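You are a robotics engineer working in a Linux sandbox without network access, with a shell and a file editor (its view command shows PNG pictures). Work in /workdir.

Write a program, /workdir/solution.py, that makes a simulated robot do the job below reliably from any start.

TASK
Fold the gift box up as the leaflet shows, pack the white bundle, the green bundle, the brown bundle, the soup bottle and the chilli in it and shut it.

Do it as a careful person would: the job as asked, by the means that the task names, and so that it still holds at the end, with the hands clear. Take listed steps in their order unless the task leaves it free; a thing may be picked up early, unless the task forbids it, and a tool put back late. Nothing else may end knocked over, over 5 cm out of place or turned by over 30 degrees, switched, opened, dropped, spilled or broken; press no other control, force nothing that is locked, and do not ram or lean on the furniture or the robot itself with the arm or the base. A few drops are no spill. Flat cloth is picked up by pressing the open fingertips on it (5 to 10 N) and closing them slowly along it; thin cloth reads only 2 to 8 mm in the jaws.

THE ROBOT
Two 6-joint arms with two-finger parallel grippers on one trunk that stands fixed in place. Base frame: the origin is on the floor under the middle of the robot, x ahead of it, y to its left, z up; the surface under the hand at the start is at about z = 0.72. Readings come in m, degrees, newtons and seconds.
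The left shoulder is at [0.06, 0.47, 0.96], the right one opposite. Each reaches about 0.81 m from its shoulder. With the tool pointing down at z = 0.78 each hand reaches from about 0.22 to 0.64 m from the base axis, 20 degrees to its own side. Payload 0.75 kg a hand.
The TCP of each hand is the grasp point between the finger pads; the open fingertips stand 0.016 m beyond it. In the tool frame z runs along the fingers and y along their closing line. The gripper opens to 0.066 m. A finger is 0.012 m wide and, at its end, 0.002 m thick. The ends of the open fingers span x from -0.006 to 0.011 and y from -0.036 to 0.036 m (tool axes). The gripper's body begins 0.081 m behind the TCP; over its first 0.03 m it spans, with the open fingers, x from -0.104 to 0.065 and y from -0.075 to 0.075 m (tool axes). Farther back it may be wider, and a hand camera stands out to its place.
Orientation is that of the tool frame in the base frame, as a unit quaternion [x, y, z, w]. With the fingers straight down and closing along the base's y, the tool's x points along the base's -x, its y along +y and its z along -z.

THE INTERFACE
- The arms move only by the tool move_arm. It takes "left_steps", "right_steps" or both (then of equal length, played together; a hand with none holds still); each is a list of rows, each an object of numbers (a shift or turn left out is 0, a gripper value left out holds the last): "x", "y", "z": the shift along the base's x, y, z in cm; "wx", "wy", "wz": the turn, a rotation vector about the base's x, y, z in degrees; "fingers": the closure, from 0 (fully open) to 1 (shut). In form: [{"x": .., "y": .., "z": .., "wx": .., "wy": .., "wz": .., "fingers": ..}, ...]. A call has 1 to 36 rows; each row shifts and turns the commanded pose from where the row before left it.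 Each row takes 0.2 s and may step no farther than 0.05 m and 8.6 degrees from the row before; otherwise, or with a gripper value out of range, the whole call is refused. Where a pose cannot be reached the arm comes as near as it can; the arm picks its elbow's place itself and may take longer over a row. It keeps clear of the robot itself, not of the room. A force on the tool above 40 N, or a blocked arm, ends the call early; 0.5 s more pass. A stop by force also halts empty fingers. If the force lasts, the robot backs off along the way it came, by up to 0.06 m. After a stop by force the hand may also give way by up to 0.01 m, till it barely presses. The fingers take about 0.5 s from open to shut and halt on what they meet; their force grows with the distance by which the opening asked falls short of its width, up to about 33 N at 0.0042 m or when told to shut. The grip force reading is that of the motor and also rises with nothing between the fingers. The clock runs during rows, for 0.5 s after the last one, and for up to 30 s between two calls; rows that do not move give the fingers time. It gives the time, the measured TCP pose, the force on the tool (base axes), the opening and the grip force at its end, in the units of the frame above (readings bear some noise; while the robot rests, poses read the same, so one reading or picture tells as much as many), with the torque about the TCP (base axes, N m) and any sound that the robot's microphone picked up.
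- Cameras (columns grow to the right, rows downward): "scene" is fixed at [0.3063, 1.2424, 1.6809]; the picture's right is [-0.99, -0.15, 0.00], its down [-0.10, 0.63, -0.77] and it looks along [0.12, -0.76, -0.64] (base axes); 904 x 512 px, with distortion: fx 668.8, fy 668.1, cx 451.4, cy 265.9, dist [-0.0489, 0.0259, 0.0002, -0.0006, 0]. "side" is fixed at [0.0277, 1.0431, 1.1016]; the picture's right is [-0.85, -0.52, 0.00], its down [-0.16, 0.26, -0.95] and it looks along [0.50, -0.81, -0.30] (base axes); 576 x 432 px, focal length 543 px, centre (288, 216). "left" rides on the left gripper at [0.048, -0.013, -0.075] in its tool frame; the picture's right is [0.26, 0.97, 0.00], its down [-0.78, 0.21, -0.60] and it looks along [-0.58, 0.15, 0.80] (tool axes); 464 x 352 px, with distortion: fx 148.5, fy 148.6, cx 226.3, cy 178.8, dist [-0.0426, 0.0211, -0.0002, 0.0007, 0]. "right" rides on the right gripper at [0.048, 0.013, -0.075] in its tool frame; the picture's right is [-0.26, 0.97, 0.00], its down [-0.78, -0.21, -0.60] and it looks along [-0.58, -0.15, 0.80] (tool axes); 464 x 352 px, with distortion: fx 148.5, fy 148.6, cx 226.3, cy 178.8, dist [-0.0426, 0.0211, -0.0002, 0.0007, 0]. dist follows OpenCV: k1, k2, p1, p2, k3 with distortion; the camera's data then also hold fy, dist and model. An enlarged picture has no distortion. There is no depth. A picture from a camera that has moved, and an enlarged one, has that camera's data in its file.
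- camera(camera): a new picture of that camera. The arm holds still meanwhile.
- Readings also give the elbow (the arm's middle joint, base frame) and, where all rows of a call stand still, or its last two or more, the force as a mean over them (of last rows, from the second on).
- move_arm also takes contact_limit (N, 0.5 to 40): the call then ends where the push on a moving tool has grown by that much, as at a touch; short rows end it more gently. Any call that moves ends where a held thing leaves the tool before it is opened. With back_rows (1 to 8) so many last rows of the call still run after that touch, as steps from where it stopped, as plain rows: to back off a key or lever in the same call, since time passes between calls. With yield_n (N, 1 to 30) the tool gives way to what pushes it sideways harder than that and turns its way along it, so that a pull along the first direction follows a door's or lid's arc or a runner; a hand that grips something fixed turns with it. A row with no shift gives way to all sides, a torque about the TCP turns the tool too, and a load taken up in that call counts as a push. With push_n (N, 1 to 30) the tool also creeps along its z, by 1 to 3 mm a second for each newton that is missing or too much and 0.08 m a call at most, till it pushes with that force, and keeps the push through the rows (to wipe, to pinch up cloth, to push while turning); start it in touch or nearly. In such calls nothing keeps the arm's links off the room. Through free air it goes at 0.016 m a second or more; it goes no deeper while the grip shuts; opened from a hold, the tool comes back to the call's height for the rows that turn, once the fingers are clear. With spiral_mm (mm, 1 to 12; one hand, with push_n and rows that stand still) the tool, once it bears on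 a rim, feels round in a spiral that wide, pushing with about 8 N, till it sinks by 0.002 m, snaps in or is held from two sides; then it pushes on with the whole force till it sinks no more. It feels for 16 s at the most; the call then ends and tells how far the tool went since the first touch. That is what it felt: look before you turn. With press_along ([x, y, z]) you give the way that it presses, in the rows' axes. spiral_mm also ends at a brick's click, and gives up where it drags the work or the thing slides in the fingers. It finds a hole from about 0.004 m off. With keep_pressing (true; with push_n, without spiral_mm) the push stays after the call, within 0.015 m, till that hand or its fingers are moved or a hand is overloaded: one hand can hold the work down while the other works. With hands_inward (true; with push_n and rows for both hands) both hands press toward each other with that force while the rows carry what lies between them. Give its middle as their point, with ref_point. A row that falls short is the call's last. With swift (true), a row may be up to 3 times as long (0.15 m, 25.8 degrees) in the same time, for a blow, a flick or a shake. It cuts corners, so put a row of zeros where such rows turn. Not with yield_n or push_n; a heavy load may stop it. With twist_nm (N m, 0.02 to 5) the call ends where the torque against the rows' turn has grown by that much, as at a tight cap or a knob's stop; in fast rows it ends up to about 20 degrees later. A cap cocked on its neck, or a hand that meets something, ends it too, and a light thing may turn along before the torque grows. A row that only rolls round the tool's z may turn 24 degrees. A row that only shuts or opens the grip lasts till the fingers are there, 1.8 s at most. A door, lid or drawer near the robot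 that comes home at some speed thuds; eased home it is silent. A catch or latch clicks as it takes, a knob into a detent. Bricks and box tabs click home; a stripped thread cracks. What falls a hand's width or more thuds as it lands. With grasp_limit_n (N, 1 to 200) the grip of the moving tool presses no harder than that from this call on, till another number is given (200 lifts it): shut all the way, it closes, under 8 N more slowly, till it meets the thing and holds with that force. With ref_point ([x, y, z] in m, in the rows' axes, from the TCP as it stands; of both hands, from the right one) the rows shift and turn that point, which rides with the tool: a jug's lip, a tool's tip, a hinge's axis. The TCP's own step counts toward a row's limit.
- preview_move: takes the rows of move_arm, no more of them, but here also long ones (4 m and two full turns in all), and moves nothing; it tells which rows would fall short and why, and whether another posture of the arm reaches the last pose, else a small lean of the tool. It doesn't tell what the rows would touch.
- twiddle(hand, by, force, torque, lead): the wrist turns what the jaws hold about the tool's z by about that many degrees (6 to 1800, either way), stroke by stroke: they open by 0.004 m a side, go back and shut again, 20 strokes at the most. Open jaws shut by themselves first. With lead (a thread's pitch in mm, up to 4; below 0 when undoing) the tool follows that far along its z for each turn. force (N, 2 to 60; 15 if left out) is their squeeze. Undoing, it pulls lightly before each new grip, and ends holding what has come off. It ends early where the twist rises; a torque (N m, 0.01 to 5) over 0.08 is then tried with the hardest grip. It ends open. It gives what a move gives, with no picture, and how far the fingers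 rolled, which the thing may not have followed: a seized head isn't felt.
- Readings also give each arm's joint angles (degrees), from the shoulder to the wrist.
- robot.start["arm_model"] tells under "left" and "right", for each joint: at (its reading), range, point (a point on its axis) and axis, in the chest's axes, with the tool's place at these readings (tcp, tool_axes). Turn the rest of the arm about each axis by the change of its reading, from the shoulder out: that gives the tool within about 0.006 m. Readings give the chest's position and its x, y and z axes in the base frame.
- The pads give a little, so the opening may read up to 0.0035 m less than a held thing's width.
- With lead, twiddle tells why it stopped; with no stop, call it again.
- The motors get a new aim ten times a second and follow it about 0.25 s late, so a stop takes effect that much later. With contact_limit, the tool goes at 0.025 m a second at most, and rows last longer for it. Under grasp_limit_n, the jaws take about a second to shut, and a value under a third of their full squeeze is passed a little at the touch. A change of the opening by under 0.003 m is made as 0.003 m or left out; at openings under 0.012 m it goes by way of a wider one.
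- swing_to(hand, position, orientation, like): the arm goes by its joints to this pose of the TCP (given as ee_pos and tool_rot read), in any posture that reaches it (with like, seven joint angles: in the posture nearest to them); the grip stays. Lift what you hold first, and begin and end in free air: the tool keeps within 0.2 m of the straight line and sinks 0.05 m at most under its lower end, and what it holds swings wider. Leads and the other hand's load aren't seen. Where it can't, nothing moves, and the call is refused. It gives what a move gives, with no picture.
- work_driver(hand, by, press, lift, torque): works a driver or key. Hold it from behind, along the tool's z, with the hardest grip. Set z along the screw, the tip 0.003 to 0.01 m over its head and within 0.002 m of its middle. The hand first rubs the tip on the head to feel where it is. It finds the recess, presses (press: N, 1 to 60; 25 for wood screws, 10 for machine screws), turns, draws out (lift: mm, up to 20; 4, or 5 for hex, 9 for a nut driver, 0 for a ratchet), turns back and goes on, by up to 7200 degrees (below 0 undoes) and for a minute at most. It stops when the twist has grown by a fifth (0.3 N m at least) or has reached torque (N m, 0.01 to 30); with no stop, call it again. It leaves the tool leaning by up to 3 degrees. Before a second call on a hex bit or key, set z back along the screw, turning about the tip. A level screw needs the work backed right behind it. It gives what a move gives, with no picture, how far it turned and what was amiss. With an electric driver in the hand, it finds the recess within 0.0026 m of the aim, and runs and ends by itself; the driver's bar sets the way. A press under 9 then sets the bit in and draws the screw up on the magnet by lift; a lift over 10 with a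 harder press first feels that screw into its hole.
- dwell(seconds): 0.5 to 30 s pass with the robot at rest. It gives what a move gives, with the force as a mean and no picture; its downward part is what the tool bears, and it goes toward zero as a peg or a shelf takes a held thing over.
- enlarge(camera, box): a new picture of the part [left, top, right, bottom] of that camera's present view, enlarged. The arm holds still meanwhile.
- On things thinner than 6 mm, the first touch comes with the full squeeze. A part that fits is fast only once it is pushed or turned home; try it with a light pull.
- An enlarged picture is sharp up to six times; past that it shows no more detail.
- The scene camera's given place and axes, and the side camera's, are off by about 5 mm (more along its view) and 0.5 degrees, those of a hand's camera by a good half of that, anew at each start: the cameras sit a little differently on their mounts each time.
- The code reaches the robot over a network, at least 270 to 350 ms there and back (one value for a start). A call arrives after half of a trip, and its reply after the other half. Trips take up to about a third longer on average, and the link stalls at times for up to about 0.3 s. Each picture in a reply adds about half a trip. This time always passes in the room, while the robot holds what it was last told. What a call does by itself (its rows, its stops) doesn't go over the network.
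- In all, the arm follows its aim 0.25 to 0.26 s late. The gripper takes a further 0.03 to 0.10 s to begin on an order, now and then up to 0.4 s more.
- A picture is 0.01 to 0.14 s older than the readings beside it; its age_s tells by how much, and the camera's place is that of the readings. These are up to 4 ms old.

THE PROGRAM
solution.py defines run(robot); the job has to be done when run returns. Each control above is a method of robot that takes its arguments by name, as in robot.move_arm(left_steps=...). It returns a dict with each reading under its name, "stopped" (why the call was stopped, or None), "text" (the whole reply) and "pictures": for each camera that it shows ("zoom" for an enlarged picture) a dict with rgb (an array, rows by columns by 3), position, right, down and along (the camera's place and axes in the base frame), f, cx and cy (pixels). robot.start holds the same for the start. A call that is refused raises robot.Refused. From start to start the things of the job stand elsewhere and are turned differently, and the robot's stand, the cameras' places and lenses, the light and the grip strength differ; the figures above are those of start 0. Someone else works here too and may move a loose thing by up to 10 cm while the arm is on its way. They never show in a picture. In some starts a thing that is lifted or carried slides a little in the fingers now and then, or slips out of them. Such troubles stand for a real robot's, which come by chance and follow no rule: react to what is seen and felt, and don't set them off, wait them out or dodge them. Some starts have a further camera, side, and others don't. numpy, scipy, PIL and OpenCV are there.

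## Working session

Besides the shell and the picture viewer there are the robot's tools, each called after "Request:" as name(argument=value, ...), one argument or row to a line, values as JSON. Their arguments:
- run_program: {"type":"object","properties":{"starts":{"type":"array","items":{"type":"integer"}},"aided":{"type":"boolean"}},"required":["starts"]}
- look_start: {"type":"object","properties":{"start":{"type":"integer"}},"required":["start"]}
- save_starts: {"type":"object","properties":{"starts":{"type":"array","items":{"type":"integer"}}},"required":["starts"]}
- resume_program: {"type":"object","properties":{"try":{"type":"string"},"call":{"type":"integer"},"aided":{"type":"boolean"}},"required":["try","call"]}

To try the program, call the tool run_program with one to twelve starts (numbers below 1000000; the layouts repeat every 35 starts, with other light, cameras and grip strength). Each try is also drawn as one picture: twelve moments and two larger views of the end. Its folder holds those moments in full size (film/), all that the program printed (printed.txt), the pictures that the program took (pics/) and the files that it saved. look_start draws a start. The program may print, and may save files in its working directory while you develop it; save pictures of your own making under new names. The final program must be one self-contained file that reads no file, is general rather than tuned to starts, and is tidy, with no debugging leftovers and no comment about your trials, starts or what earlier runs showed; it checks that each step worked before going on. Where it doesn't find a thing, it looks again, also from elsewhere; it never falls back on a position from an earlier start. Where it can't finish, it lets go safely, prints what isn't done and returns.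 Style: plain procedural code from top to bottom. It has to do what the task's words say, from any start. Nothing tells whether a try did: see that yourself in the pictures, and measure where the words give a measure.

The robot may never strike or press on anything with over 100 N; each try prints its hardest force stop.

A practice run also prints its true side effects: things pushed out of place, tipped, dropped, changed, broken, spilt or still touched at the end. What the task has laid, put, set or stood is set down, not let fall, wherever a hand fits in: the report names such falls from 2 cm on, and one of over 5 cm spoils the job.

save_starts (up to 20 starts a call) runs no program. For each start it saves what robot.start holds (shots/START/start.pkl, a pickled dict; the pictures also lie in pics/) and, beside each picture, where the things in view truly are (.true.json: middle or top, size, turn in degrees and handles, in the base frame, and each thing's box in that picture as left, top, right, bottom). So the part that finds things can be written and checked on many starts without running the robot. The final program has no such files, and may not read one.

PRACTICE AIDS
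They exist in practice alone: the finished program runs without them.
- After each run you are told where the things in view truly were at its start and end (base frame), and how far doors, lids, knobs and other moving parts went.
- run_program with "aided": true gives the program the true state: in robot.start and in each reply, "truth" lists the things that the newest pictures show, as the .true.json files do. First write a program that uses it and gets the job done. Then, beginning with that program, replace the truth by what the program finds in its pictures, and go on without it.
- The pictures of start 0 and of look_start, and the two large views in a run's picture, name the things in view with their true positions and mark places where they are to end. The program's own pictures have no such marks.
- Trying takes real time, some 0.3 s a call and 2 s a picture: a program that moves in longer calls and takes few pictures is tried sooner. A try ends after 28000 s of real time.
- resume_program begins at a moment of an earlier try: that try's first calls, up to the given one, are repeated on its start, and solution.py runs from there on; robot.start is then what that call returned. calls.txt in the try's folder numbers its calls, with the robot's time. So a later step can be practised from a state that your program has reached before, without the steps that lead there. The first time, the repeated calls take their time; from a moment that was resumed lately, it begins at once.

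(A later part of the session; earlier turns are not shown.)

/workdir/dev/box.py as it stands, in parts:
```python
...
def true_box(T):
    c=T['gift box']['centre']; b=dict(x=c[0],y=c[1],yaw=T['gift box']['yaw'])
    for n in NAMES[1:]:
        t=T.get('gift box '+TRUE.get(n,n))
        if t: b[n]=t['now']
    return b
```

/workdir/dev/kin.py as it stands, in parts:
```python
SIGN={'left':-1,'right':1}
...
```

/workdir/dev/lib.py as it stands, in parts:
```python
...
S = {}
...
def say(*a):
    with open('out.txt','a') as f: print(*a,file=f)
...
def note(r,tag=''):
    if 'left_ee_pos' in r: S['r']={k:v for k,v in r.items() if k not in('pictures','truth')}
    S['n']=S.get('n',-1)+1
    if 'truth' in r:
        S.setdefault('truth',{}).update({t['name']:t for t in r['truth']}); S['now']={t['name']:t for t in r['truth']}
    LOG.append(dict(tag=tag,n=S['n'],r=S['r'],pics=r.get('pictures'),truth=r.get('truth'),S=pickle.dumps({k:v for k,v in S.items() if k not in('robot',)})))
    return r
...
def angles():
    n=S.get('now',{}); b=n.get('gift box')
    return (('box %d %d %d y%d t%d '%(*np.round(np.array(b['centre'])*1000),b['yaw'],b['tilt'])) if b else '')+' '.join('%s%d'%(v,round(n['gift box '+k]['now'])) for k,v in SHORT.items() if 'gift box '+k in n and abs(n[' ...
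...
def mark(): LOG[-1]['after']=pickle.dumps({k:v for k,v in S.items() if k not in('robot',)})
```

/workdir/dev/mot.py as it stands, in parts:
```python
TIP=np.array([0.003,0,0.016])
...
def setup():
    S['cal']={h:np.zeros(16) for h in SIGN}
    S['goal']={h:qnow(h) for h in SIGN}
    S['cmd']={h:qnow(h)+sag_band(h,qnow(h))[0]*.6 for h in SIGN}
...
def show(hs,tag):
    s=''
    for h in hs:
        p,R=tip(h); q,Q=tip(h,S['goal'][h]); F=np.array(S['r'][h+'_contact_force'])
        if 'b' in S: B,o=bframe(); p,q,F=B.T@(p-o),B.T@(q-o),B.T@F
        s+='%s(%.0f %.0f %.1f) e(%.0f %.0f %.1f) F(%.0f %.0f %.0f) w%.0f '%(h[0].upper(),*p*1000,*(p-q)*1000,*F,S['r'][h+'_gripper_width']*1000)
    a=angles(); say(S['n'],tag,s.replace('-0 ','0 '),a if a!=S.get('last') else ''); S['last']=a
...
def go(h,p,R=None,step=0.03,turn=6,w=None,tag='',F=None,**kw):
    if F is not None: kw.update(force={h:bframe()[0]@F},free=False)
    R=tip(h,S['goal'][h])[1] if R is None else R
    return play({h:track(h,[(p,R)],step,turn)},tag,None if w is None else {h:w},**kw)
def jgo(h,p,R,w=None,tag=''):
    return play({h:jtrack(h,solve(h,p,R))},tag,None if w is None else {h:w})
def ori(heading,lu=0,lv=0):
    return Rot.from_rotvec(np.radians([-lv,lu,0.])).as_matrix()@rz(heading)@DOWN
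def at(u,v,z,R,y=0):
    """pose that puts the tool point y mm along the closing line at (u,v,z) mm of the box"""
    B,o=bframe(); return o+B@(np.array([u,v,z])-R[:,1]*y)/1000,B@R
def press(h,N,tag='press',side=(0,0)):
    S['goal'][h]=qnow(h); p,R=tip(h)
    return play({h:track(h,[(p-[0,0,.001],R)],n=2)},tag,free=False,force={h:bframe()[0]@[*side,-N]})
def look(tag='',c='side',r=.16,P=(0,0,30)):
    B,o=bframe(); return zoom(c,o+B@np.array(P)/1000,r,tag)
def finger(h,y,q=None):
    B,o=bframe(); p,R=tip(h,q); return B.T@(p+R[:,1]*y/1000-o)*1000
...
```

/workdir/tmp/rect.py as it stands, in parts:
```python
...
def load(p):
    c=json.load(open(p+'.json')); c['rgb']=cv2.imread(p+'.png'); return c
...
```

```bash
cd /workdir; cat dev/box.py dev/cal.py dev/mot.py dev/e4.py; cat dev/mk dev/last
```

```text
TABLE=0.72; HALF=0.0015
def mirrored(half): return half+[(-u,v) for u,v in half[::-1]]
def make_panels():
    P={'floor':(None,(0,0),(1,0),mirrored([(101.5,-81.5),(101.5,81.5)])),
       'front':('floor',(0,-81.5),(-1,0),mirrored([(104,-134.7),(104,-88),(101.5,-81.5)])),
       'top':('front',(0,-134.7),(-1,0),mirrored([(99.3,-141.5),(99.3,-134.7)])),
       'inner':('top',(0,-141.5),(-1,0),mirrored([(38.5,-193.3),(40,-196.3),(72,-196.3),(73.5,-193.3),(96.3,-193.3),(99.3,-141.5)])),
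       'back':('floor',(0,81.5),(1,0),mirrored([(101.6,81.5),(101.6,134.7)])),
       'lid':('back',(0,134.7),(1,0),mirrored([(97,134.7),(97,287.8)])),
       'flap':('lid',(0,287.8),(1,0),mirrored([(92.5,287.8),(80.7,333)]))}
    for n,s in(('right',1),('left',-1)):
        m=lambda pts,t=1:[(s*u,t*v) for u,v in pts][::s*t]
        P[n+' side']=('floor',(s*101.5,0),(0,-s),m([(101.5,-78.2),(155,-78.2),(155,78.2),(101.5,78.2)]))
        for e,t in((' back ear',1),(' front ear',-1)):
            P[n+e]=(n+' side',(0,t*78.2),(t,0),m([(105.3,78.2),(153.2,78.2),(153.2,119),(143,138.7),(105.3,138.7)],t))
        P[n+' wing']=('lid',(s*97,0),(0,-s),m([(97,141),(106,142.5),(114,147.5),(123,157),(133,171.5),(142.5,190),(142.5,264),(97,282.5)]))
    return {n:(p,np.r_[h,0]/1000,np.r_[a,0.],np.array(o)/1000) for n,(p,h,a,o) in P.items()}
PANELS=make_panels(); NAMES=list(PANELS)
TRUE={'front':'front wall','top':'wall top','inner':'inner wall','back':'back wall','flap':'lid flap','right wing':'right lid wing','left wing':'left lid wing'}
def frames(b):
    F={}
    for n,(p,h,a,o) in PANELS.items():
        if p is None: F[n]=(Rz(np.radians(b['yaw'])),np.array([b['x'],b['y'],TABLE+HALF]))
        else:
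            t=np.radians(b.get(n,0)); Q=Rx(t*a[0]) if a[0] else Ry(t*a[1]); R,c=F[p]; F[n]=(R@Q,c+R@(h-Q@h))
    return F
def inside(poly,pts):
    a=poly;b=np.roll(poly,-1,0); x,y=pts[:,:1],pts[:,1:2]
    cross=((a[:,1]>y)!=(b[:,1]>y))&(x<a[:,0]+(y-a[:,1])*(b[:,0]-a[:,0])/(b[:,1]-a[:,1]+1e-12))
    return cross.sum(1)%2==1
def make_rim(gap=0.005):
    out=[]
    for k,(n,(p,h,a,o)) in enumerate(PANELS.items()):
        for A,B in zip(o,np.roll(o,-1,0)):
            L=np.linalg.norm(B-A); t=(B-A)/L; m=int(L/gap)
            for s in (np.arange(m)+.5)/max(m,1): out.append([k,*(A+s*(B-A)),t[1],-t[0]])
    out=np.array(out)
    near=lambda d:np.any([inside(v[3],out[:,1:3]+d*out[:,3:5]) for v in PANELS.values()],0)
    return dict(panel=out[:,0].astype(int),at=np.c_[out[:,1:3],0*out[:,0]],out=np.c_[out[:,3:5],0*out[:,0]],crease=near(0.0003),slit=near(0.007))
RIM=make_rim()
def rim(b):
    F=frames(b); R=np.array([F[n][0] for n in NAMES])[RIM['panel']]; c=np.array([F[n][1] for n in NAMES])[RIM['panel']]
    return np.einsum('nij,nj->ni',R,RIM['at'])+c,np.einsum('nij,nj->ni',R,RIM['out']),R[:,:,2]
def axes(c): return np.array([c['right'],c['down'],c['along']]).T
def moved(c,x):
    A=Rot.from_rotvec(x[3:6]).as_matrix()@axes(c)
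    return dict(c,position=np.array(c['position'])+x[:3],right=A[:,0],down=A[:,1],along=A[:,2])
def sample(im,q):
    q=np.asarray(q,np.float32)-0.5
    return cv2.remap(im,q[...,0],q[...,1],cv2.INTER_LINEAR,borderMode=cv2.BORDER_CONSTANT,borderValue=0)
def fit_flat(c,b,x0=None,ranges=(30,12,5,3),prior=(.02,.02,.02,.1,.1,.1)):
    im=cv2.GaussianBlur(c['rgb'].astype(np.float32),(0,0),0.7)
    ch=np.log((im[...,0]+im[...,1]*.5+10)/(1.5*im[...,2]+10)); lum=im.mean(2)
    ok=cv2.erode((cv2.medianBlur(lum,5)>0.45*np.percentile(lum,85)).astype(np.float32),np.ones((3,3)))
    P,O,N=[a[~RIM['slit']] for a in rim(b)]
    x=np.zeros(6) if x0 is None else x0.copy(); xp=x.copy()
    for rg in ranges:
        k=moved(c,x); d=P-k['position']; Q=P+N*HALF*np.sign((d*O).sum(1))[:,None]
        m=(d@k['along']>0.35*np.linalg.norm(d,axis=1)); Q=Q[m]; q=proj(k,Q)
        t=proj(k,Q+np.cross(N,O)[m]*1e-4)-q; n=np.c_[t[:,1],-t[:,0]]/np.linalg.norm(t,axis=1)[:,None]
        n*=np.sign(((proj(k,Q+O[m]*1e-4)-q)*n).sum(1))[:,None]
        s=np.arange(-rg-1.5,rg+1.51,0.5); pts=q[:,None]+s[None,:,None]*n[:,None]
        v=sample(ch,pts); g=sample(ok,pts)>.99
        resp=np.clip((v[:,:-6]-v[:,6:]-0.04)*(g[:,:-6]&g[:,6:]),0,.2)/.1; s=s[3:-3]
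        J=np.stack([((proj(moved(c,x+e*1e-5),Q)-q)*n).sum(1)/1e-5 for e in np.eye(6)],1)
        dx=np.zeros(6); W0=np.diag(1/np.array(prior)**2)
        for sg in np.geomspace(rg*.6,max(1.2,rg/6),12):
            w=resp**2*np.exp(-(s-(J@dx)[:,None])**2/2/sg**2); tot=w.sum(1); tgt=(w@s)/(tot+1e-9); wt=tot/(tot+.5)/max(1,sg/3)**2
            H=J.T@(J*wt[:,None])+W0; dx=np.linalg.solve(H,J.T@(wt*tgt)+W0@(xp-x))
        x=x+dx
    return x,dict(n=wt.sum(),rms=np.sqrt((wt*(tgt-J@dx)**2).sum()/(wt.sum()+1e-9)),H=H)
def draw(c,b,k=2,im=None,col=(0,0,255)):
    if im is None: im=cv2.resize(c['rgb'][...,::-1],None,fx=k,fy=k,interpolation=cv2.INTER_CUBIC)
    P=rim(b)[0]; d=P-c['position']
    for q in proj(c,P[d@c['along']>0.3*np.linalg.norm(d,axis=1)]): cv2.circle(im,tuple(((q*k-.5)*16).astype(int)),10,col,-1,cv2.LINE_AA,4)
    return im
def true_box(T):
    c=T['gift box']['centre']; b=dict(x=c[0],y=c[1],yaw=T['gift box']['yaw'])
    for n in NAMES[1:]:
        t=T.get('gift box '+TRUE.get(n,n))
        if t: b[n]=t['now']
    return b
def eye(h,c,r,cal=None):
    """the hand camera's picture with its place put right"""
    cal=S['cal'][h] if cal is None else cal
    q=qnow(h,r); p,R=fk(h,q); P,Q=fk(h,q+bent(h,q,cal))
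    A=Q@Rot.from_rotvec(cal[9:12]).as_matrix()@R.T@axes(c)
    return dict(c,position=P+Q@(R.T@(c['position']-p)+cal[6:9]),right=A[:,0],down=A[:,1],along=A[:,2])
def diff(a,b): return np.r_[a['position']-b['position'],Rot.from_matrix(axes(a)@axes(b).T).as_rotvec()]
CAL0=np.zeros(16)
CALSD=np.r_[np.radians([1,1,1,3,3,4]),[.003]*3,np.radians([.3]*3),np.radians([2,2,4,4])]
def calibrate(h,views,b,rounds=((20,8,4),(10,4),(4,3))):
    cal=CAL0.copy()
    for it,rg in enumerate(rounds):
        obs=[]
        for c,r in views:
            k=eye(h,c,r,cal); x,o=fit_flat(k,b,ranges=rg,prior=(.01,)*3+(.06,)*3 if it==0 else (.005,)*3+(.02,)*3)
            if o['n']>25 and o['rms']<.5:
                C=np.linalg.inv(o['H'])*.5+np.diag([.0004**2]*3+[.002**2]*3); obs.append((c,r,moved(k,x),np.linalg.cholesky(np.linalg.inv(C)).T))
        from scipy.optimize import least_squares
        res=lambda z:np.concatenate([W@diff(m,eye(h,c,r,CAL0+z*CALSD)) for c,r,m,W in obs]+[z])
        cal=CAL0+least_squares(res,(cal-CAL0)/CALSD,loss='soft_l1',f_scale=2).x*CALSD
    return cal,obs
TIP=np.array([0.003,0,0.016])
def levers(h,q):
    p,R,J=fk(h,q,1); return J[2],(J[:3]+np.cross(J[3:].T,-HAND*R[:,2]).T)[2]
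def sag_band(h,q):
    t,w=levers(h,q)
    return np.radians([0,2.7*w[1],2.37*w[2]-.56*t[2],2.9*t[3],4.5*t[4],0]),np.radians([.34,1.55*abs(w[1]),.19+.87*abs(w[2]),.16,.09,.32])
def qnow(h,r=None):
    q=joints(h,r); p,R,J=fk(h,q,1)
    q[:3]+=np.linalg.lstsq(J[:3,:3],np.array((r or S['r'])[h+'_ee_pos'])-p,rcond=0.05)[0]
    return q
def bent(h,q,cal=None):
    cal=S['cal'][h] if cal is None else cal
    t,w=levers(h,q)
    return cal[:6]+np.r_[0,cal[12]*w[1],cal[13]*w[2],cal[14]*t[3],cal[15]*t[4],0]
def tip(h,q=None):
    q=qnow(h) if q is None else q; p,R=fk(h,q+bent(h,q)); return p+R@TIP,R
def solve(h,p,R,flip=False):
    q=ik(h,np.asarray(p)-R@TIP,R,flip)
    if q is None: return None
    return q-bent(h,q-bent(h,q))
def setup():
    S['cal']={h:np.zeros(16) for h in SIGN}
    S['goal']={h:qnow(h) for h in SIGN}
    S['cmd']={h:qnow(h)+sag_band(h,qnow(h))[0]*.6 for h in SIGN}
class Bad(Exception): pass
def track(h,way,step=0.03,turn=6,n=None):
    p,R=tip(h,S['goal'][h]); out=[]
    for q,Q in way:
        q=np.asarray(q,float); w=Rot.from_matrix(Q@R.T).as_rotvec()
        k=n or int(max(1,np.ceil(np.linalg.norm(q-p)/step),np.ceil(np.degrees(np.linalg.norm(w))/turn)))
        for t in np.arange(1,k+1)/k:
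            j=solve(h,p+(q-p)*t,Rot.from_rotvec(w*t).as_matrix()@R,S['goal'][h][4]<0)
            if j is None or (j<LIM[:,0]+.03).any() or (j>LIM[:,1]-.03).any() or abs(j[4])<.12: raise Bad(f'{h} cannot reach {p+(q-p)*t} {None if j is None else np.degrees(j).round()}')
            out.append(j)
        p,R=q,Q
    return out
def jtrack(h,q):
    q0=S['goal'][h]; n=int(np.ceil(max(1,np.degrees(np.abs(q-q0)@[1.6,1.6,1.2,.5,.5,.5])/5,np.degrees(np.abs(q-q0).max())/5)))
    return [q0+(q-q0)*t for t in np.arange(1,n+1)/n]
KP=np.array([43,265,227,78,37,10.4])
def play(tracks,tag='',fingers=None,free=True,force=None,**kw):
    """tracks: joint targets per hand; fingers: per hand a value or a list"""
    n=max(len(t) for t in tracks.values()); steps={}
    for h,tr in tracks.items():
        tr=[S['goal'][h]]+list(tr)+[tr[-1]]*(n-len(tr)); q=qnow(h) if free else S['goal'][h]
        F0=S.setdefault('F',{}).get(h,np.zeros(3)); P,Q,J=fk(h,q,1)
        sg,bd=sag_band(h,q); side=np.clip((S['cmd'][h]-q-sg-J.T@np.r_[F0,np.cross(Q@TIP,F0)]/KP)/bd,-1,1); tr[0]=q
        p,R=fk(h,S['cmd'][h]); rows=[]; F1=np.array((force or {}).get(h,np.zeros(3)))
        for i,j in enumerate(tr):
            sg,bd=sag_band(h,j); d=tr[max(i,1)]-tr[max(i,1)-1]
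            side=np.clip(side+d/np.radians(0.02),-1,1); c=j+sg+side*bd
            F=F0+(F1-F0)*i/n if F1.ndim==1 else F0 if i==0 else F1[min(i,len(F1))-1]
            P,Q,J=fk(h,j,1); c=c+J.T@np.r_[F,np.cross(Q@TIP,F)]/KP
            P,Q=fk(h,c); v=np.r_[(P-p)*100,Rot.from_matrix(Q@R.T).as_rotvec(degrees=True)]
            rows.append(dict(zip(('x','y','z','wx','wy','wz'),map(float,v)))); p,R=P,Q
        if fingers and h in fingers:
            f=np.atleast_1d(fingers[h])
            for i,x in enumerate(f): rows[i+(len(f)>1)]['fingers']=float(np.clip(1-x/0.066,0,1))
        steps[h]=rows; S['cmd'][h]=c; S['goal'][h]=tr[-1]; S['F'][h]=F
    for i in range(0,n+1,36):
        r=note(S['robot'].move_arm(**{h+'_steps':v[i:i+36] for h,v in steps.items()},**kw),tag)
        extra=[l[:200] for l in r['text'].split('\n') if not l.startswith(KNOWN)]
        if extra: say('   !',extra)
        if r['stopped'] or 'out of reach' in r['text']: show(tracks,tag); raise Bad('stopped')
    for h in tracks:
        if free: S['cmd'][h]=S['cmd'][h]+(qnow(h)-S['goal'][h])*(0.35 if S.setdefault('moves',{}).get(h,0)>1 else .8); S['moves'][h]=S['moves'].get(h,0)+1
    show(tracks,tag); mark()
    return r
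def show(hs,tag):
    s=''
    for h in hs:
        p,R=tip(h); q,Q=tip(h,S['goal'][h]); F=np.array(S['r'][h+'_contact_force'])
        if 'b' in S: B,o=bframe(); p,q,F=B.T@(p-o),B.T@(q-o),B.T@F
        s+='%s(%.0f %.0f %.1f) e(%.0f %.0f %.1f) F(%.0f %.0f %.0f) w%.0f '%(h[0].upper(),*p*1000,*(p-q)*1000,*F,S['r'][h+'_gripper_width']*1000)
    a=angles(); say(S['n'],tag,s.replace('-0 ','0 '),a if a!=S.get('last') else ''); S['last']=a
def bframe(): b=S['b']; return rz(b['yaw']),np.array([b['x'],b['y'],TABLE])
def go(h,p,R=None,step=0.03,turn=6,w=None,tag='',F=None,**kw):
    if F is not None: kw.update(force={h:bframe()[0]@F},free=False)
    R=tip(h,S['goal'][h])[1] if R is None else R
    return play({h:track(h,[(p,R)],step,turn)},tag,None if w is None else {h:w},**kw)
def jgo(h,p,R,w=None,tag=''):
    return play({h:jtrack(h,solve(h,p,R))},tag,None if w is None else {h:w})
def ori(heading,lu=0,lv=0):
    return Rot.from_rotvec(np.radians([-lv,lu,0.])).as_matrix()@rz(heading)@DOWN
def at(u,v,z,R,y=0):
    """pose that puts the tool point y mm along the closing line at (u,v,z) mm of the box"""
    B,o=bframe(); return o+B@(np.array([u,v,z])-R[:,1]*y)/1000,B@R
def press(h,N,tag='press',side=(0,0)):
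    S['goal'][h]=qnow(h); p,R=tip(h)
    return play({h:track(h,[(p-[0,0,.001],R)],n=2)},tag,free=False,force={h:bframe()[0]@[*side,-N]})
def look(tag='',c='side',r=.16,P=(0,0,30)):
    B,o=bframe(); return zoom(c,o+B@np.array(P)/1000,r,tag)
def finger(h,y,q=None):
    B,o=bframe(); p,R=tip(h,q); return B.T@(p+R[:,1]*y/1000-o)*1000
def sync(): S['b'].update({k:v for k,v in true_box(S['truth']).items()})
def main(robot):
    setup(); cals=pickle.load(open('/workdir/tmp/cals.pkl','rb')); S['cal']={h:cals[9,h] for h in SIGN}; S['b']=true_box(S['truth'])
    RL=ori(-90,8,3); RR=ori(90,0,-22)
    jgo('left',*at(165,0,100,RL,33)); go('left',*at(162,0,30,RL,33),w=.066)
    jgo('right',*at(-60,-10,100,RR)); go('right',*at(-60,-10,50,RR)); go('right',*at(-60,-10,12,RR),step=.01)
    go('right',*at(-60,-10,3,RR),step=.002,free=False); press('right',18); sync()
    go('left',*at(160,0,10,RL,33),step=.01); go('left',*at(160,0,0,RL,33),step=.002,free=False); z0=finger('left',33)[2]; say('z0',z0)
    go('left',*at(155,0,z0,RL,33),step=.002,F=[-2,0,-1]);go('left',*at(154,0,z0,RL,33),step=.002,F=[-4.5,0,-1])
    for a in (3,6,10,20,30,45):
        t=np.radians(a); f=4.5*(1-a/60); go('left',*at(101.5+53*np.cos(t),0,z0+53*np.sin(t),RL,33),step=.002,F=[-f*np.cos(t),0,-f*np.sin(t)],tag=f'a{a}')
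    look()
    for u in (125,115,105,115,135,160,105,90,110,140,90,75,110,140):
        go('left',*at(u,0,z0+30,RL,33),step=.004,free=False,tag=f'u{u}')
        if u==75: look()
    note(robot.dwell(seconds=10)); say(angles()); look()
#!/bin/bash
cd /workdir/dev; cat lib.py kin.py box.py mot.py "$@" > ../solution.py; python3 -m py_compile ../solution.py; date
#!/bin/bash
# last [cols width]: the newest run's log and a montage of its zooms
d=$(ls -d /workdir/runs/* | tail -1); echo $d; cut -c1-200 $d/out.txt | tail -${N:-80}; tail -5 $d/printed.txt
ls $d/pics/*_zoom.png >/dev/null 2>&1 && python3 /workdir/dev/mont.py ${1:-3} ${2:-480} g=0.8 $d/pics/*_zoom.png
```

View /workdir/start0/pics/000_scene.png

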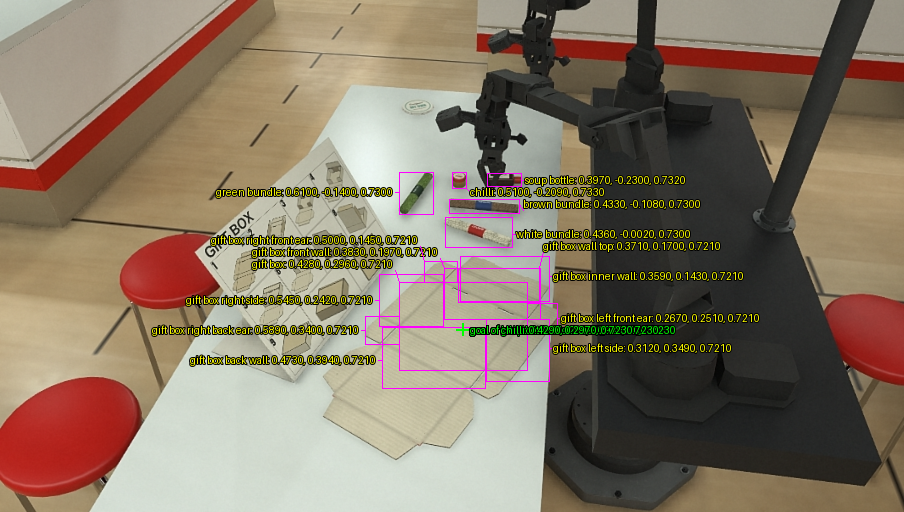

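View /workdir/tmp/leaf.png

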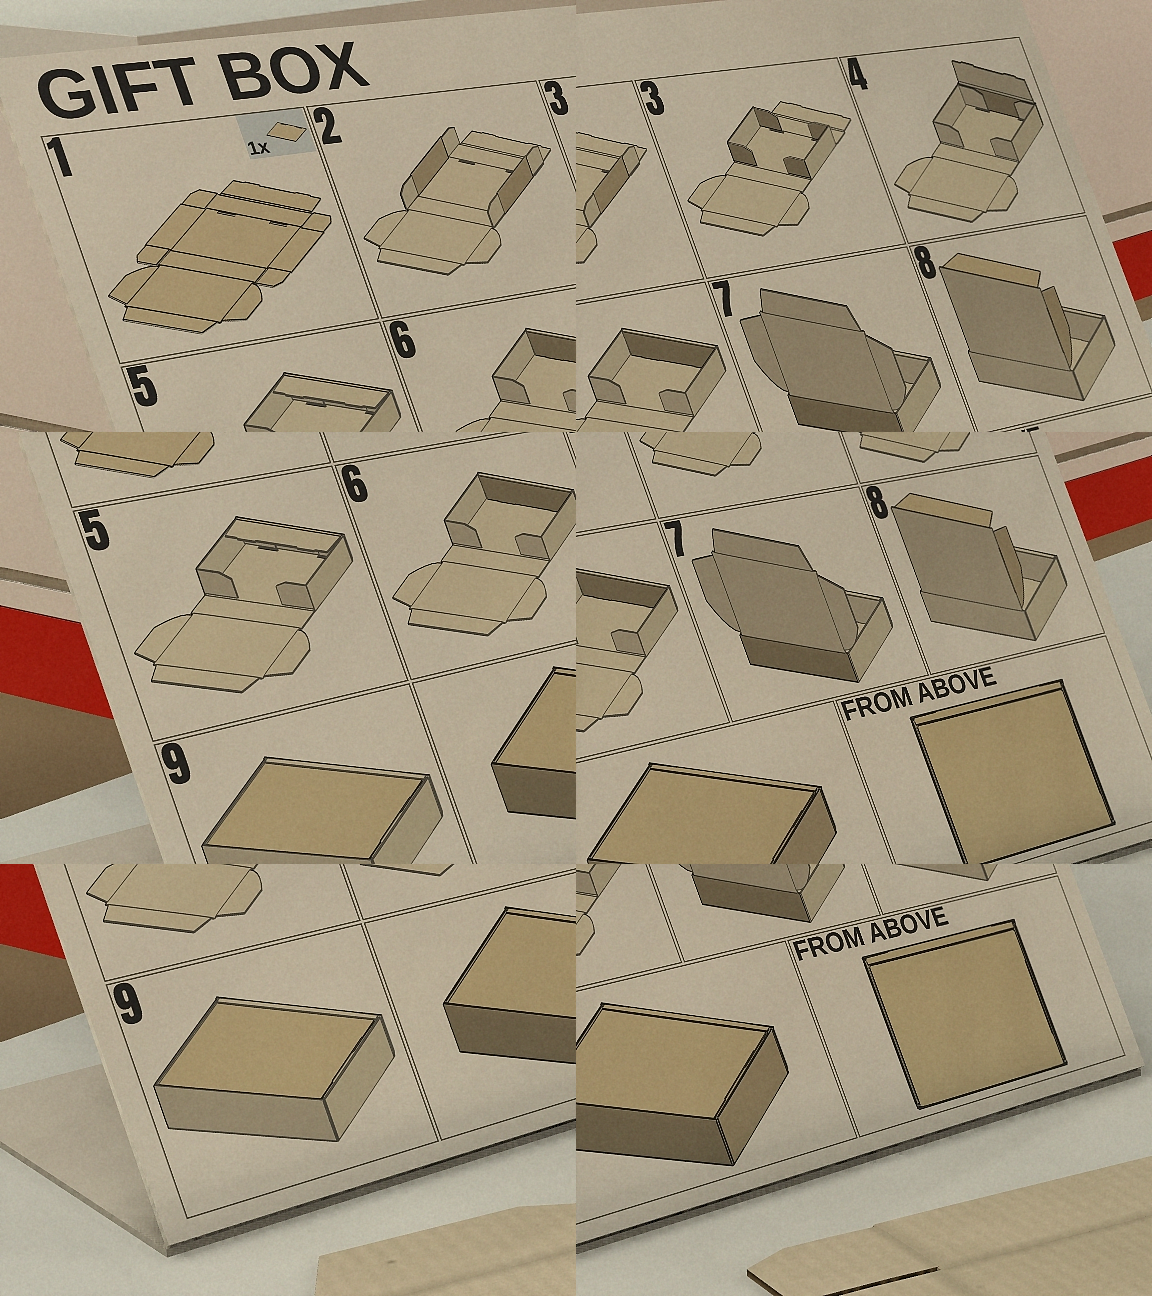

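```bash
cd /workdir; python3 -c "
import json
d=json.load(open('shots/9/pics/000_scene.true.json'))
for t in (d if isinstance(d,list) else d.get('things',d)): print(json.dumps(t)[:420])
"; cat runs/009_start9/out.txt | cut -c1-150; python3 - <<'E'
import json
for s in range(20):
    d=json.load(open(f'/workdir/shots/{s}/pics/000_scene.true.json')); d=d if isinstance(d,list) else d['things']
    T={t['name']:t for t in d}; b=T['gift box']; print(s,b['centre'][:2],b['yaw'],[ (n[:5],[round(x,2) for x in T[n]['centre'][:2]]) for n in T if not n.startswith('gift box') and 'centre' in T[n]])
E
```

```text
{"name": "gift box", "centre": [0.399, 0.111, 0.721], "size": [0.203, 0.163, 0.003], "yaw": 15.0, "tilt": 0, "foot_top_z": [0.72, 0.723], "box": [394, 269, 492, 345]}
{"name": "white bundle", "centre": [0.467, -0.145, 0.73], "size": [0.17, 0.024, 0.02], "yaw": -7.0, "tilt": 0, "foot_top_z": [0.72, 0.74], "box": [390, 213, 453, 228]}
{"name": "gift box inside", "top": [0.398, 0.113, 0.723], "size": [0.176, 0.126], "yaw": 15.0}
{"name": "green bundle", "centre": [0.341, -0.219, 0.73], "size": [0.17, 0.024, 0.02], "yaw": -3.0, "tilt": 0, "foot_top_z": [0.72, 0.74], "box": [438, 196, 498, 208]}
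{"name": "brown bundle", "centre": [0.313, -0.306, 0.73], "size": [0.17, 0.024, 0.02], "yaw": 2.0, "tilt": 0, "foot_top_z": [0.72, 0.74], "box": [450, 177, 507, 184]}
{"name": "soup bottle", "centre": [0.552, -0.236, 0.732], "size": [0.094, 0.032, 0.024], "yaw": 88.0, "tilt": 0, "foot_top_z": [0.72, 0.744], "box": [388, 181, 402, 209]}
{"name": "chilli", "centre": [0.517, -0.355, 0.733], "size": [0.036, 0.036, 0.026], "yaw": 4.0, "tilt": 0, "foot_top_z": [0.72, 0.746], "box": [404, 159, 417, 173]}
{"name": "gift box left front ear", "centre": [0.303, -0.026, 0.721], "handles": [[0.319, -0.045, 0.721]], "moves": "turns", "axis": [-0.97, -0.26, 0.0], "pivot": [0.295, 0.002, 0.721], "now": -0.0, "shut_open": [90.0, 0.0], "box": [470, 250, 493, 270]}
{"name": "gift box left side", "centre": [0.275, 0.078, 0.721], "moves": "turns", "axis": [-0.26, 0.97, 0.0], "pivot": [0.301, 0.085, 0.721], "now": 0.0, "shut_open": [90.0, 0.0], "box": [474, 267, 513, 325]}
{"name": "gift box front wall", "centre": [0.427, 0.007, 0.721], "moves": "turns", "axis": [-0.97, -0.26, 0.0], "pivot": [0.42, 0.033, 0.721], "now": -0.0, "shut_open": [90.0, 0.0], "box": [392, 253, 474, 285]}
{"name": "gift box wall top", "centre": [0.435, -0.022, 0.721], "moves": "turns", "axis": [-0.97, -0.26, 0.0], "pivot": [0.434, -0.019, 0.721], "now": -0.0, "shut_open": [90.0, 0.0], "box": [393, 251, 468, 268]}
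{"name": "gift box inner wall", "centre": [0.442, -0.05, 0.721], "handles": [[0.447, -0.068, 0.721]], "moves": "turns", "axis": [-0.97, -0.26, 0.0], "pivot": [0.436, -0.025, 0.721], "now": -0.0, "shut_open": [90.0, 0.0], "box": [391, 237, 467, 265]}
{"name": "gift box left back ear", "centre": [0.247, 0.182, 0.721], "handles": [[0.251, 0.206, 0.721]], "moves": "turns", "axis": [0.97, 0.26, 0.0], "pivot": [0.254, 0.153, 0.721], "now": 0.0, "shut_open": [90.0, 0.0], "box": [493, 320, 517, 348]}
{"name": "gift box back wall", "centre": [0.37, 0.216, 0.721], "moves": "turns", "axis": [0.97, 0.26, 0.0], "pivot": [0.377, 0.19, 0.721], "now": -0.0, "shut_open": [90.0, 0.0], "box": [406, 326, 498, 366]}
{"name": "gift box right front ear", "centre": [0.55, 0.041, 0.721], "handles": [[0.552, 0.018, 0.721]], "moves": "turns", "axis": [-0.97, -0.26, 0.0], "pivot": [0.543, 0.07, 0.721], "now": -0.0, "shut_open": [90.0, 0.0], "box": [373, 267, 394, 290]}
{"name": "gift box right side", "centre": [0.522, 0.145, 0.721], "moves": "turns", "axis": [0.26, -0.97, 0.0], "pivot": [0.497, 0.138, 0.721], "now": 0.0, "shut_open": [90.0, 0.0], "box": [374, 286, 405, 348]}
1  L(133 0 108.9) e(1 0 4.3) F(-4 3 0) w66  box 399 111 721 y15 t0 
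2  L(128 0 34.8) e(-1 0 0.2) F(-1 0 2) w66  
4  R(-59 -8 103.9) e(1 2 3.9) F(-3 -3 1) w66  
5  R(-60 -11 48.3) e(0 -1 -1.7) F(0 0 1) w66  
6  R(-59 -9 13.9) e(1 1 1.9) F(-2 -1 0) w66  
7  R(-60 -8 5.2) e(0 2 2.2) F(-4 -5 4) w66  box 399 112 721 y15 t0 
8 press R(-60 -8 4.9) e(0 0 0.7) F(2 1 17) w66  
9  L(128 0 13.5) e(0 0 -1.1) F(-1 2 1) w66  
10  L(128 -1 6.6) e(1 -1 2.1) F(-2 4 4) w66  
z0 2.0325830965240987
11  L(123 -1 7.2) e(0 -1 0.5) F(9 -6 -2) w66  box 399 112 721 y15 t0 RS1
12  L(121 0 7.7) e(0 0 1.1) F(13 -5 -2) w66  box 398 112 721 y15 t0 RS2
13 a3 L(121 0 11.9) e(0 0 2.5) F(6 0 -3) w66  box 397 112 721 y15 t0 RS5
14 a6 L(121 0 11.9) e(-1 0 -0.2) F(11 -6 -4) w66  
15 a10 L(121 0 14.9) e(0 0 -0.9) F(12 -5 -4) w66  box 397 112 721 y15 t0 RS9
16 a20 L(99 -9 21.5) e(-20 -9 -3.3) F(3 -4 -2) w66  box 397 113 721 y15 t0 
17 a30 L(98 -8 30.1) e(-17 -8 -3.1) F(5 -6 -2) w66  
18 a45 L(96 -6 42.3) e(-10 -6 -1.8) F(4 -5 -1) w66  
20 u125 L(92 0 36.7) e(0 0 0.1) F(4 -4 -1) w66  
21 u115 L(82 0 36.6) e(0 0 -0.0) F(4 -4 -1) w66  
22 u105 L(73 0 36.4) e(0 0 -0.2) F(3 -5 -2) w66  
23 u115 L(83 0 36.5) e(1 0 -0.1) F(-3 4 2) w66  
24 u135 L(103 0 37.2) e(1 0 0.6) F(-3 4 1) w66  
25 u160 L(128 0 36.7) e(0 0 0.1) F(-5 5 0) w66  
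26 u105 L(73 -1 37.3) e(1 -1 0.7) F(4 -4 -1) w66  
27 u90 L(58 -1 37.0) e(1 -1 0.4) F(4 -4 -2) w66  
28 u110 L(77 -1 36.7) e(0 -1 0.1) F(-3 4 1) w66  
29 u140 L(108 0 37.1) e(1 0 0.4) F(-4 4 0) w66  
30 u90 L(59 -1 37.7) e(1 -1 1.1) F(2 -4 -1) w66  
31 u75 L(45 0 37.9) e(3 0 1.3) F(4 -4 -2) w66  
33 u110 L(78 0 38.0) e(1 0 1.4) F(-2 4 1) w66  
34 u140 L(108 0 37.4) e(1 0 0.8) F(-4 5 1) w66  
box 397 113 721 y15 t0 
0 [0.428, 0.296] -25.0 [('white', [0.44, -0.0]), ('green', [0.61, -0.14]), ('brown', [0.43, -0.11]), ('soup ', [0.4, -0.23]), ('chill', [0.51, -0.21])]
1 [0.391, 0.119] 34.0 [('white', [0.34, -0.13]), ('green', [0.52, -0.35]), ('brown', [0.36, -0.35]), ('soup ', [0.59, -0.11]), ('chill', [0.61, -0.19])]
2 [0.309, 0.153] 11.0 [('white', [0.32, -0.15]), ('green', [0.53, -0.32]), ('brown', [0.29, -0.23]), ('soup ', [0.49, -0.05]), ('chill', [0.27, -0.36])]
3 [0.444, 0.152] 18.0 [('white', [0.37, -0.11]), ('green', [0.43, -0.22]), ('brown', [0.51, -0.36]), ('soup ', [0.59, -0.06]), ('chill', [0.7, -0.21])]
4 [0.382, 0.235] 6.0 [('white', [0.45, -0.03]), ('green', [0.33, -0.1]), ('brown', [0.4, -0.26]), ('soup ', [0.56, -0.12]), ('chill', [0.48, -0.28])]
5 [0.365, 0.239] -19.0 [('white', [0.37, -0.01]), ('green', [0.36, -0.13]), ('brown', [0.46, -0.28]), ('soup ', [0.31, -0.26]), ('chill', [0.5, -0.17])]
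6 [0.362, 0.225] 11.0 [('white', [0.36, -0.01]), ('green', [0.66, -0.14]), ('brown', [0.32, -0.18]), ('soup ', [0.48, -0.27]), ('chill', [0.43, -0.08])]
7 [0.378, 0.171] -6.0 [('white', [0.38, -0.07]), ('green', [0.51, -0.29]), ('brown', [0.59, -0.09]), ('soup ', [0.61, -0.23]), ('chill', [0.43, -0.2])]
8 [0.403, 0.135] -14.0 [('white', [0.65, -0.16]), ('green', [0.36, -0.1]), ('brown', [0.29, -0.24]), ('soup ', [0.57, -0.07]), ('chill', [0.39, -0.28])]
9 [0.399, 0.111] 15.0 [('white', [0.47, -0.14]), ('green', [0.34, -0.22]), ('brown', [0.31, -0.31]), ('soup ', [0.55, -0.24]), ('chill', [0.52, -0.35])]
10 [0.427, 0.309] 25.0 [('white', [0.28, -0.22]), ('green', [0.41, 0.04]), ('brown', [0.55, 0.06]), ('soup ', [0.38, -0.11]), ('chill', [0.54, -0.14])]
11 [0.418, 0.134] -30.0 [('white', [0.46, -0.12]), ('green', [0.51, -0.41]), ('brown', [0.36, -0.27]), ('soup ', [0.6, -0.29]), ('chill', [0.55, -0.19])]
12 [0.347, 0.157] 0.0 [('white', [0.44, -0.06]), ('green', [0.34, -0.14]), ('brown', [0.52, -0.28]), ('soup ', [0.63, -0.09]), ('chill', [0.52, -0.15])]
13 [0.381, 0.266] 14.0 [('white', [0.31, -0.02]), ('green', [0.35, -0.13]), ('brown', [0.52, -0.24]), ('soup ', [0.58, -0.02]), ('chill', [0.52, -0.12])]
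14 [0.36, 0.316] 21.0 [('white', [0.36, 0.03]), ('green', [0.32, -0.11]), ('brown', [0.43, -0.24]), ('soup ', [0.51, -0.07]), ('chill', [0.58, -0.08])]
15 [0.42, 0.267] 4.0 [('white', [0.4, -0.02]), ('green', [0.33, -0.12]), ('brown', [0.44, -0.28]), ('soup ', [0.55, -0.16]), ('chill', [0.53, 0.02])]
16 [0.383, 0.34] 12.0 [('white', [0.36, 0.06]), ('green', [0.33, -0.13]), ('brown', [0.5, -0.11]), ('soup ', [0.51, 0.05]), ('chill', [0.56, 0.13]), ('leafl', [0.69, 0.42])]
17 [0.376, 0.231] 26.0 [('white', [0.33, -0.02]), ('green', [0.42, -0.13]), ('brown', [0.39, -0.18]), ('soup ', [0.38, -0.31]), ('chill', [0.55, -0.28])]
18 [0.366, 0.159] 23.0 [('white', [0.54, -0.19]), ('green', [0.35, -0.17]), ('brown', [0.38, -0.38]), ('soup ', [0.47, -0.22]), ('chill', [0.52, -0.35])]
19 [0.35, 0.23] 16.0 [('white', [0.39, -0.03]), ('green', [0.36, -0.11]), ('brown', [0.4, -0.23]), ('soup ', [0.59, 0.03]), ('chill', [0.52, -0.14])]
```

```bash
cd /workdir/dev; python3 - <<'E'
s=open('mot.py').read()
s=s.replace("np.cross(Q@TIP,F0)","np.cross(Q@(TIP+S.setdefault('cp',{}).get(h,0)),F0)").replace("np.cross(Q@TIP,F)]","np.cross(Q@(TIP+S['cp'].get(h,0)),F)]")
s+='''def grip(h,w,N=200,tag='grip'):
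    r=note(S['robot'].move_arm(**{h+'_steps':[{'fingers':float(np.clip(1-w/.066,0,1))}]},grasp_limit_n=N),tag); show([h],tag+' f%.0f'%r[h+'_finger_force']); mark()
'''
open('mot.py','w').write(s)
E
cat > e6.py <<'E'
def main(robot):
    setup(); cals=pickle.load(open('/workdir/tmp/cals.pkl','rb')); S['cal']={h:cals[9,h] for h in SIGN}; S['b']=true_box(S['truth'])
    h='left'; R=ori(-90,4,0)
    jgo(h,*at(96,0,100,R,-33)); go(h,*at(96,0,30,R,-33),w=.066); go(h,*at(96,0,12,R,-33),step=.01)
    go(h,*at(96,0,3,R,-33),step=.002,free=False); S['cp'][h]=np.array([0,-.033,0]); press(h,20); z0=finger(h,-33)[2]; say('z0',z0,finger(h,33))
    look(P=(128,0,10),r=.07)
    grip(h,0,10); w=S['r'][h+'_gripper_width']*500
    for a in (0,5,10,15,20,30,40,48):
        go(h,*at(96,0,z0,ori(-90,-a,0),-w),turn=2,F=[0,0,-20],tag=f'a{a}')
    look(P=(128,0,10),r=.07)
    grip(h,.066); note(robot.dwell(seconds=3)); say(angles())
    go(h,*at(80,0,80,ori(-90,-48,0),-w),F=[0,0,0]); look(P=(128,0,10),r=.07)
E
./mk e6.py
```

```text
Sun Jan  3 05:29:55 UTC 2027
```

Request:
run_program(
  starts=[9],
  aided=true,
)

```text
start 9: the program ran to its end; ended at 46 s after 20 calls; force stops 0; side effects: none; picture: runs/010_start9/film.png
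truly, at the start (base frame, m): gift box middle [0.399, 0.111, 0.721], turned 15.0 degrees; white bundle middle [0.467, -0.145, 0.73], turned -7.0 degrees; gift box inside top [0.398, 0.113, 0.723], turned 15.0 degrees; green bundle middle [0.341, -0.219, 0.73], turned -3.0 degrees; brown bundle middle [0.313, -0.306, 0.73], turned 2.0 degrees; soup bottle middle [0.552, -0.236, 0.732], turned 88.0 degrees; chilli middle [0.517, -0.355, 0.733], turned 4.0 degrees; gift box left front ear middle [0.303, -0.026, 0.721], turned to -0.0 degrees (shut 90.0, open 0.0); gift box left side middle [0.275, 0.078, 0.721], turned to 0.0 degrees (shut 90.0, open 0.0); gift box front wall middle [0.427, 0.007, 0.721], turned to -0.0 degrees (shut 90.0, open 0.0); gift box wall top middle [0.435, -0.022, 0.721], turned to -0.0 degrees (shut 90.0, open 0.0); gift box inner wall middle [0.442, -0.05, 0.721], turned to -0.0 degrees (shut 90.0, open 0.0); gift box left back ear middle [0.247, 0.182, 0.721], turned to 0.0 degrees (shut 90.0, open 0.0); gift box back wall middle [0.37, 0.216, 0.721], turned to -0.0 degrees (shut 90.0, open 0.0); gift box right front ear middle [0.55, 0.041, 0.721], turned to -0.0 degrees (shut 90.0, open 0.0); gift box right side middle [0.522, 0.145, 0.721], turned to 0.0 degrees (shut 90.0, open 0.0)
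truly, at the end (base frame, m): gift box middle [0.382, 0.116, 0.722], turned 16.0 degrees; white bundle middle [0.467, -0.145, 0.73], turned -7.0 degrees; gift box inside top [0.381, 0.118, 0.723], turned 16.0 degrees; green bundle middle [0.341, -0.219, 0.73], turned -3.0 degrees; brown bundle middle [0.313, -0.306, 0.73], turned 2.0 degrees; soup bottle middle [0.552, -0.236, 0.732], turned 88.0 degrees; chilli middle [0.517, -0.355, 0.733], turned 4.0 degrees; gift box right side middle [0.505, 0.151, 0.722], turned to 0.1 degrees (shut 90.0, open 0.0); gift box right front ear middle [0.534, 0.048, 0.722], turned to 0.0 degrees (shut 90.0, open 0.0); gift box right back ear middle [0.476, 0.255, 0.722], turned to 0.1 degrees (shut 90.0, open 0.0); gift box front wall middle [0.411, 0.012, 0.722], turned to -0.0 degrees (shut 90.0, open 0.0); gift box back wall middle [0.352, 0.22, 0.722], turned to 0.0 degrees (shut 90.0, open 0.0); gift box wall top middle [0.419, -0.017, 0.721], turned to 0.0 degrees (shut 90.0, open 0.0); gift box inner wall middle [0.427, -0.045, 0.721], turned to 0.0 degrees (shut 90.0, open 0.0); gift box right lid wing middle [0.436, 0.355, 0.722], turned to 0.0 degrees (shut 90.0, open 0.0); gift box left side middle [0.258, 0.081, 0.722], turned to 0.0 degrees (shut 90.0, open 0.0)
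truly, parts that move: gift box left front ear turns from 90 (shut) to 0 (open) degrees: -0 at the start, -0 to -0 on the way, -0 at the end; gift box left side turns from 90 (shut) to 0 (open) degrees: 0 at the start, 0 to 0 on the way, 0 at the end; gift box front wall turns from 90 (shut) to 0 (open) degrees: -0 at the start, -0 to 0.1 on the way, -0 at the end; gift box wall top turns from 90 (shut) to 0 (open) degrees: -0 at the start, -0 to -0 on the way, 0 at the end; gift box inner wall turns from 90 (shut) to 0 (open) degrees: -0 at the start, -0 to -0 on the way, 0 at the end; gift box left back ear turns from 90 (shut) to 0 (open) degrees: 0 at the start, 0 to 0 on the way, 0 at the end; gift box back wall turns from 90 (shut) to 0 (open) degrees: -0 at the start, -0 to -0 on the way, 0 at the end; gift box right front ear turns from 90 (shut) to 0 (open) degrees: -0 at the start, -0 to -0 on the way, 0 at the end
```

```bash
cd /workdir; dev/last
```

```text
/workdir/runs/010_start9
1  L(127 3 97.5) e(-2 3 -0.2) F(-4 3 0) w66  box 399 111 721 y15 t0 
2  L(129 -2 30.5) e(1 -2 2.8) F(-2 1 2) w66  
3  L(131 -2 12.2) e(2 -2 2.5) F(-2 4 1) w66  
4  L(131 -2 3.7) e(2 -2 3.0) F(-2 3 3) w66  
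5 press L(133 -2 3.2) e(2 0 0.5) F(-9 8 24) w65  
z0 4.938709034178257 [165.5523639   -2.31735207   1.41628099]
7 grip f9 L(135 -3 2.7) e(4 -1 -0.0) F(-3 4 23) w51  box 404 111 721 y16 t0 
8 a0 L(129 2 5.3) e(8 2 0.3) F(6 -5 13) w48  box 397 112 721 y17 t0 RS4
9 a5 L(129 2 7.6) e(8 2 0.4) F(6 -5 12) w48  box 397 112 721 y17 t0 RS8
10 a10 L(118 2 6.7) e(-3 2 -2.7) F(-1 1 12) w22  box 398 112 721 y17 t0 
11 a15 L(113 1 4.7) e(-8 1 -6.8) F(0 -3 10) w0  box 402 113 721 y16 t0 
12 a20 L(113 1 4.9) e(-7 1 -8.8) F(2 -4 7) w0  
13 a30 L(112 3 5.2) e(-6 3 -12.5) F(3 -5 4) w0  box 401 114 721 y16 t0 
14 a40 L(110 5 5.4) e(-5 5 -16.0) F(0 0 11) w0  box 400 115 721 y17 t0 
15 a48 L(110 6 5.5) e(-3 6 -18.5) F(2 -2 8) w0  
17 grip f0 L(126 3 29.7) e(13 3 5.7) F(3 2 16) w64  box 399 115 721 y16 t0 
box 399 115 721 y16 t0 
19  L(99 1 98.0) e(2 1 -1.1) F(2 -2 -2) w66  box 382 116 722 y16 t0 
```

View /workdir/tmp/m.png

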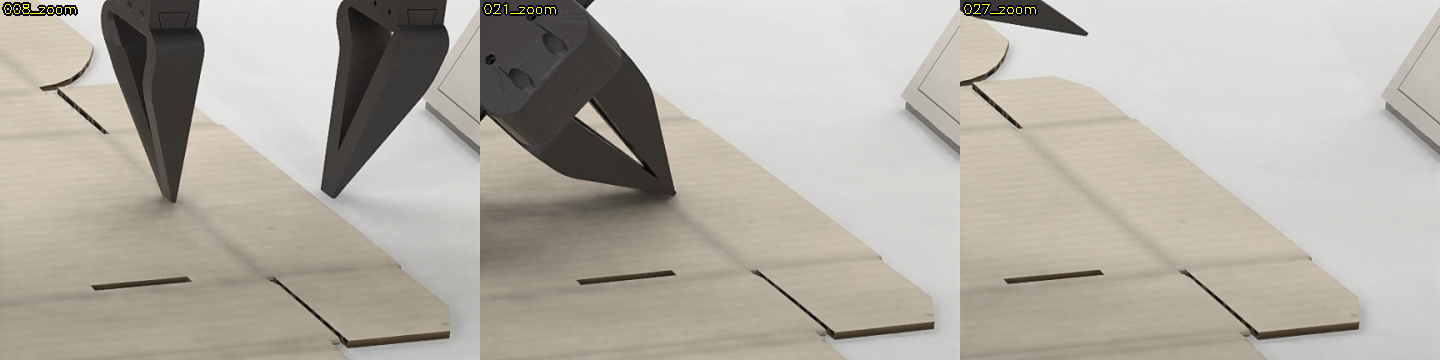

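```bash
cd /workdir/dev; cat > e6.py <<'E'
def main(robot):
    setup(); cals=pickle.load(open('/workdir/tmp/cals.pkl','rb')); S['cal']={h:cals[9,h] for h in SIGN}; S['b']=true_box(S['truth'])
    h='left'; R=ori(-90,2,0)
    jgo(h,*at(91,0,100,R,-33)); go(h,*at(91,0,30,R,-33),w=.066); go(h,*at(91,0,12,R,-33),step=.01)
    go(h,*at(91,0,3,R,-33),step=.002,free=False); S['cp'][h]=np.array([0,-.033,0]); press(h,22); u0,_,z0=finger(h,-33); say('z0',z0,finger(h,33))
    look(P=(140,0,5),r=.03)
    grip(h,0,8); w=S['r'][h+'_gripper_width']*500
    look(P=(140,0,5),r=.03)
    for a in (0,3,6,9,12,15,20,30,40,48):
        go(h,*at(u0,0,z0,ori(-90,-a,0),-w),turn=2,F=[0,0,-24],tag=f'a{a}')
        if a in(3,9,15): look(P=(140,0,5),r=.03)
        if S['r'][h+'_gripper_width']<.04: break
    look(P=(128,0,10),r=.07)
    grip(h,.066); note(robot.dwell(seconds=3)); say(angles())
E
./mk e6.py
```

```text
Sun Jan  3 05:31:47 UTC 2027
```

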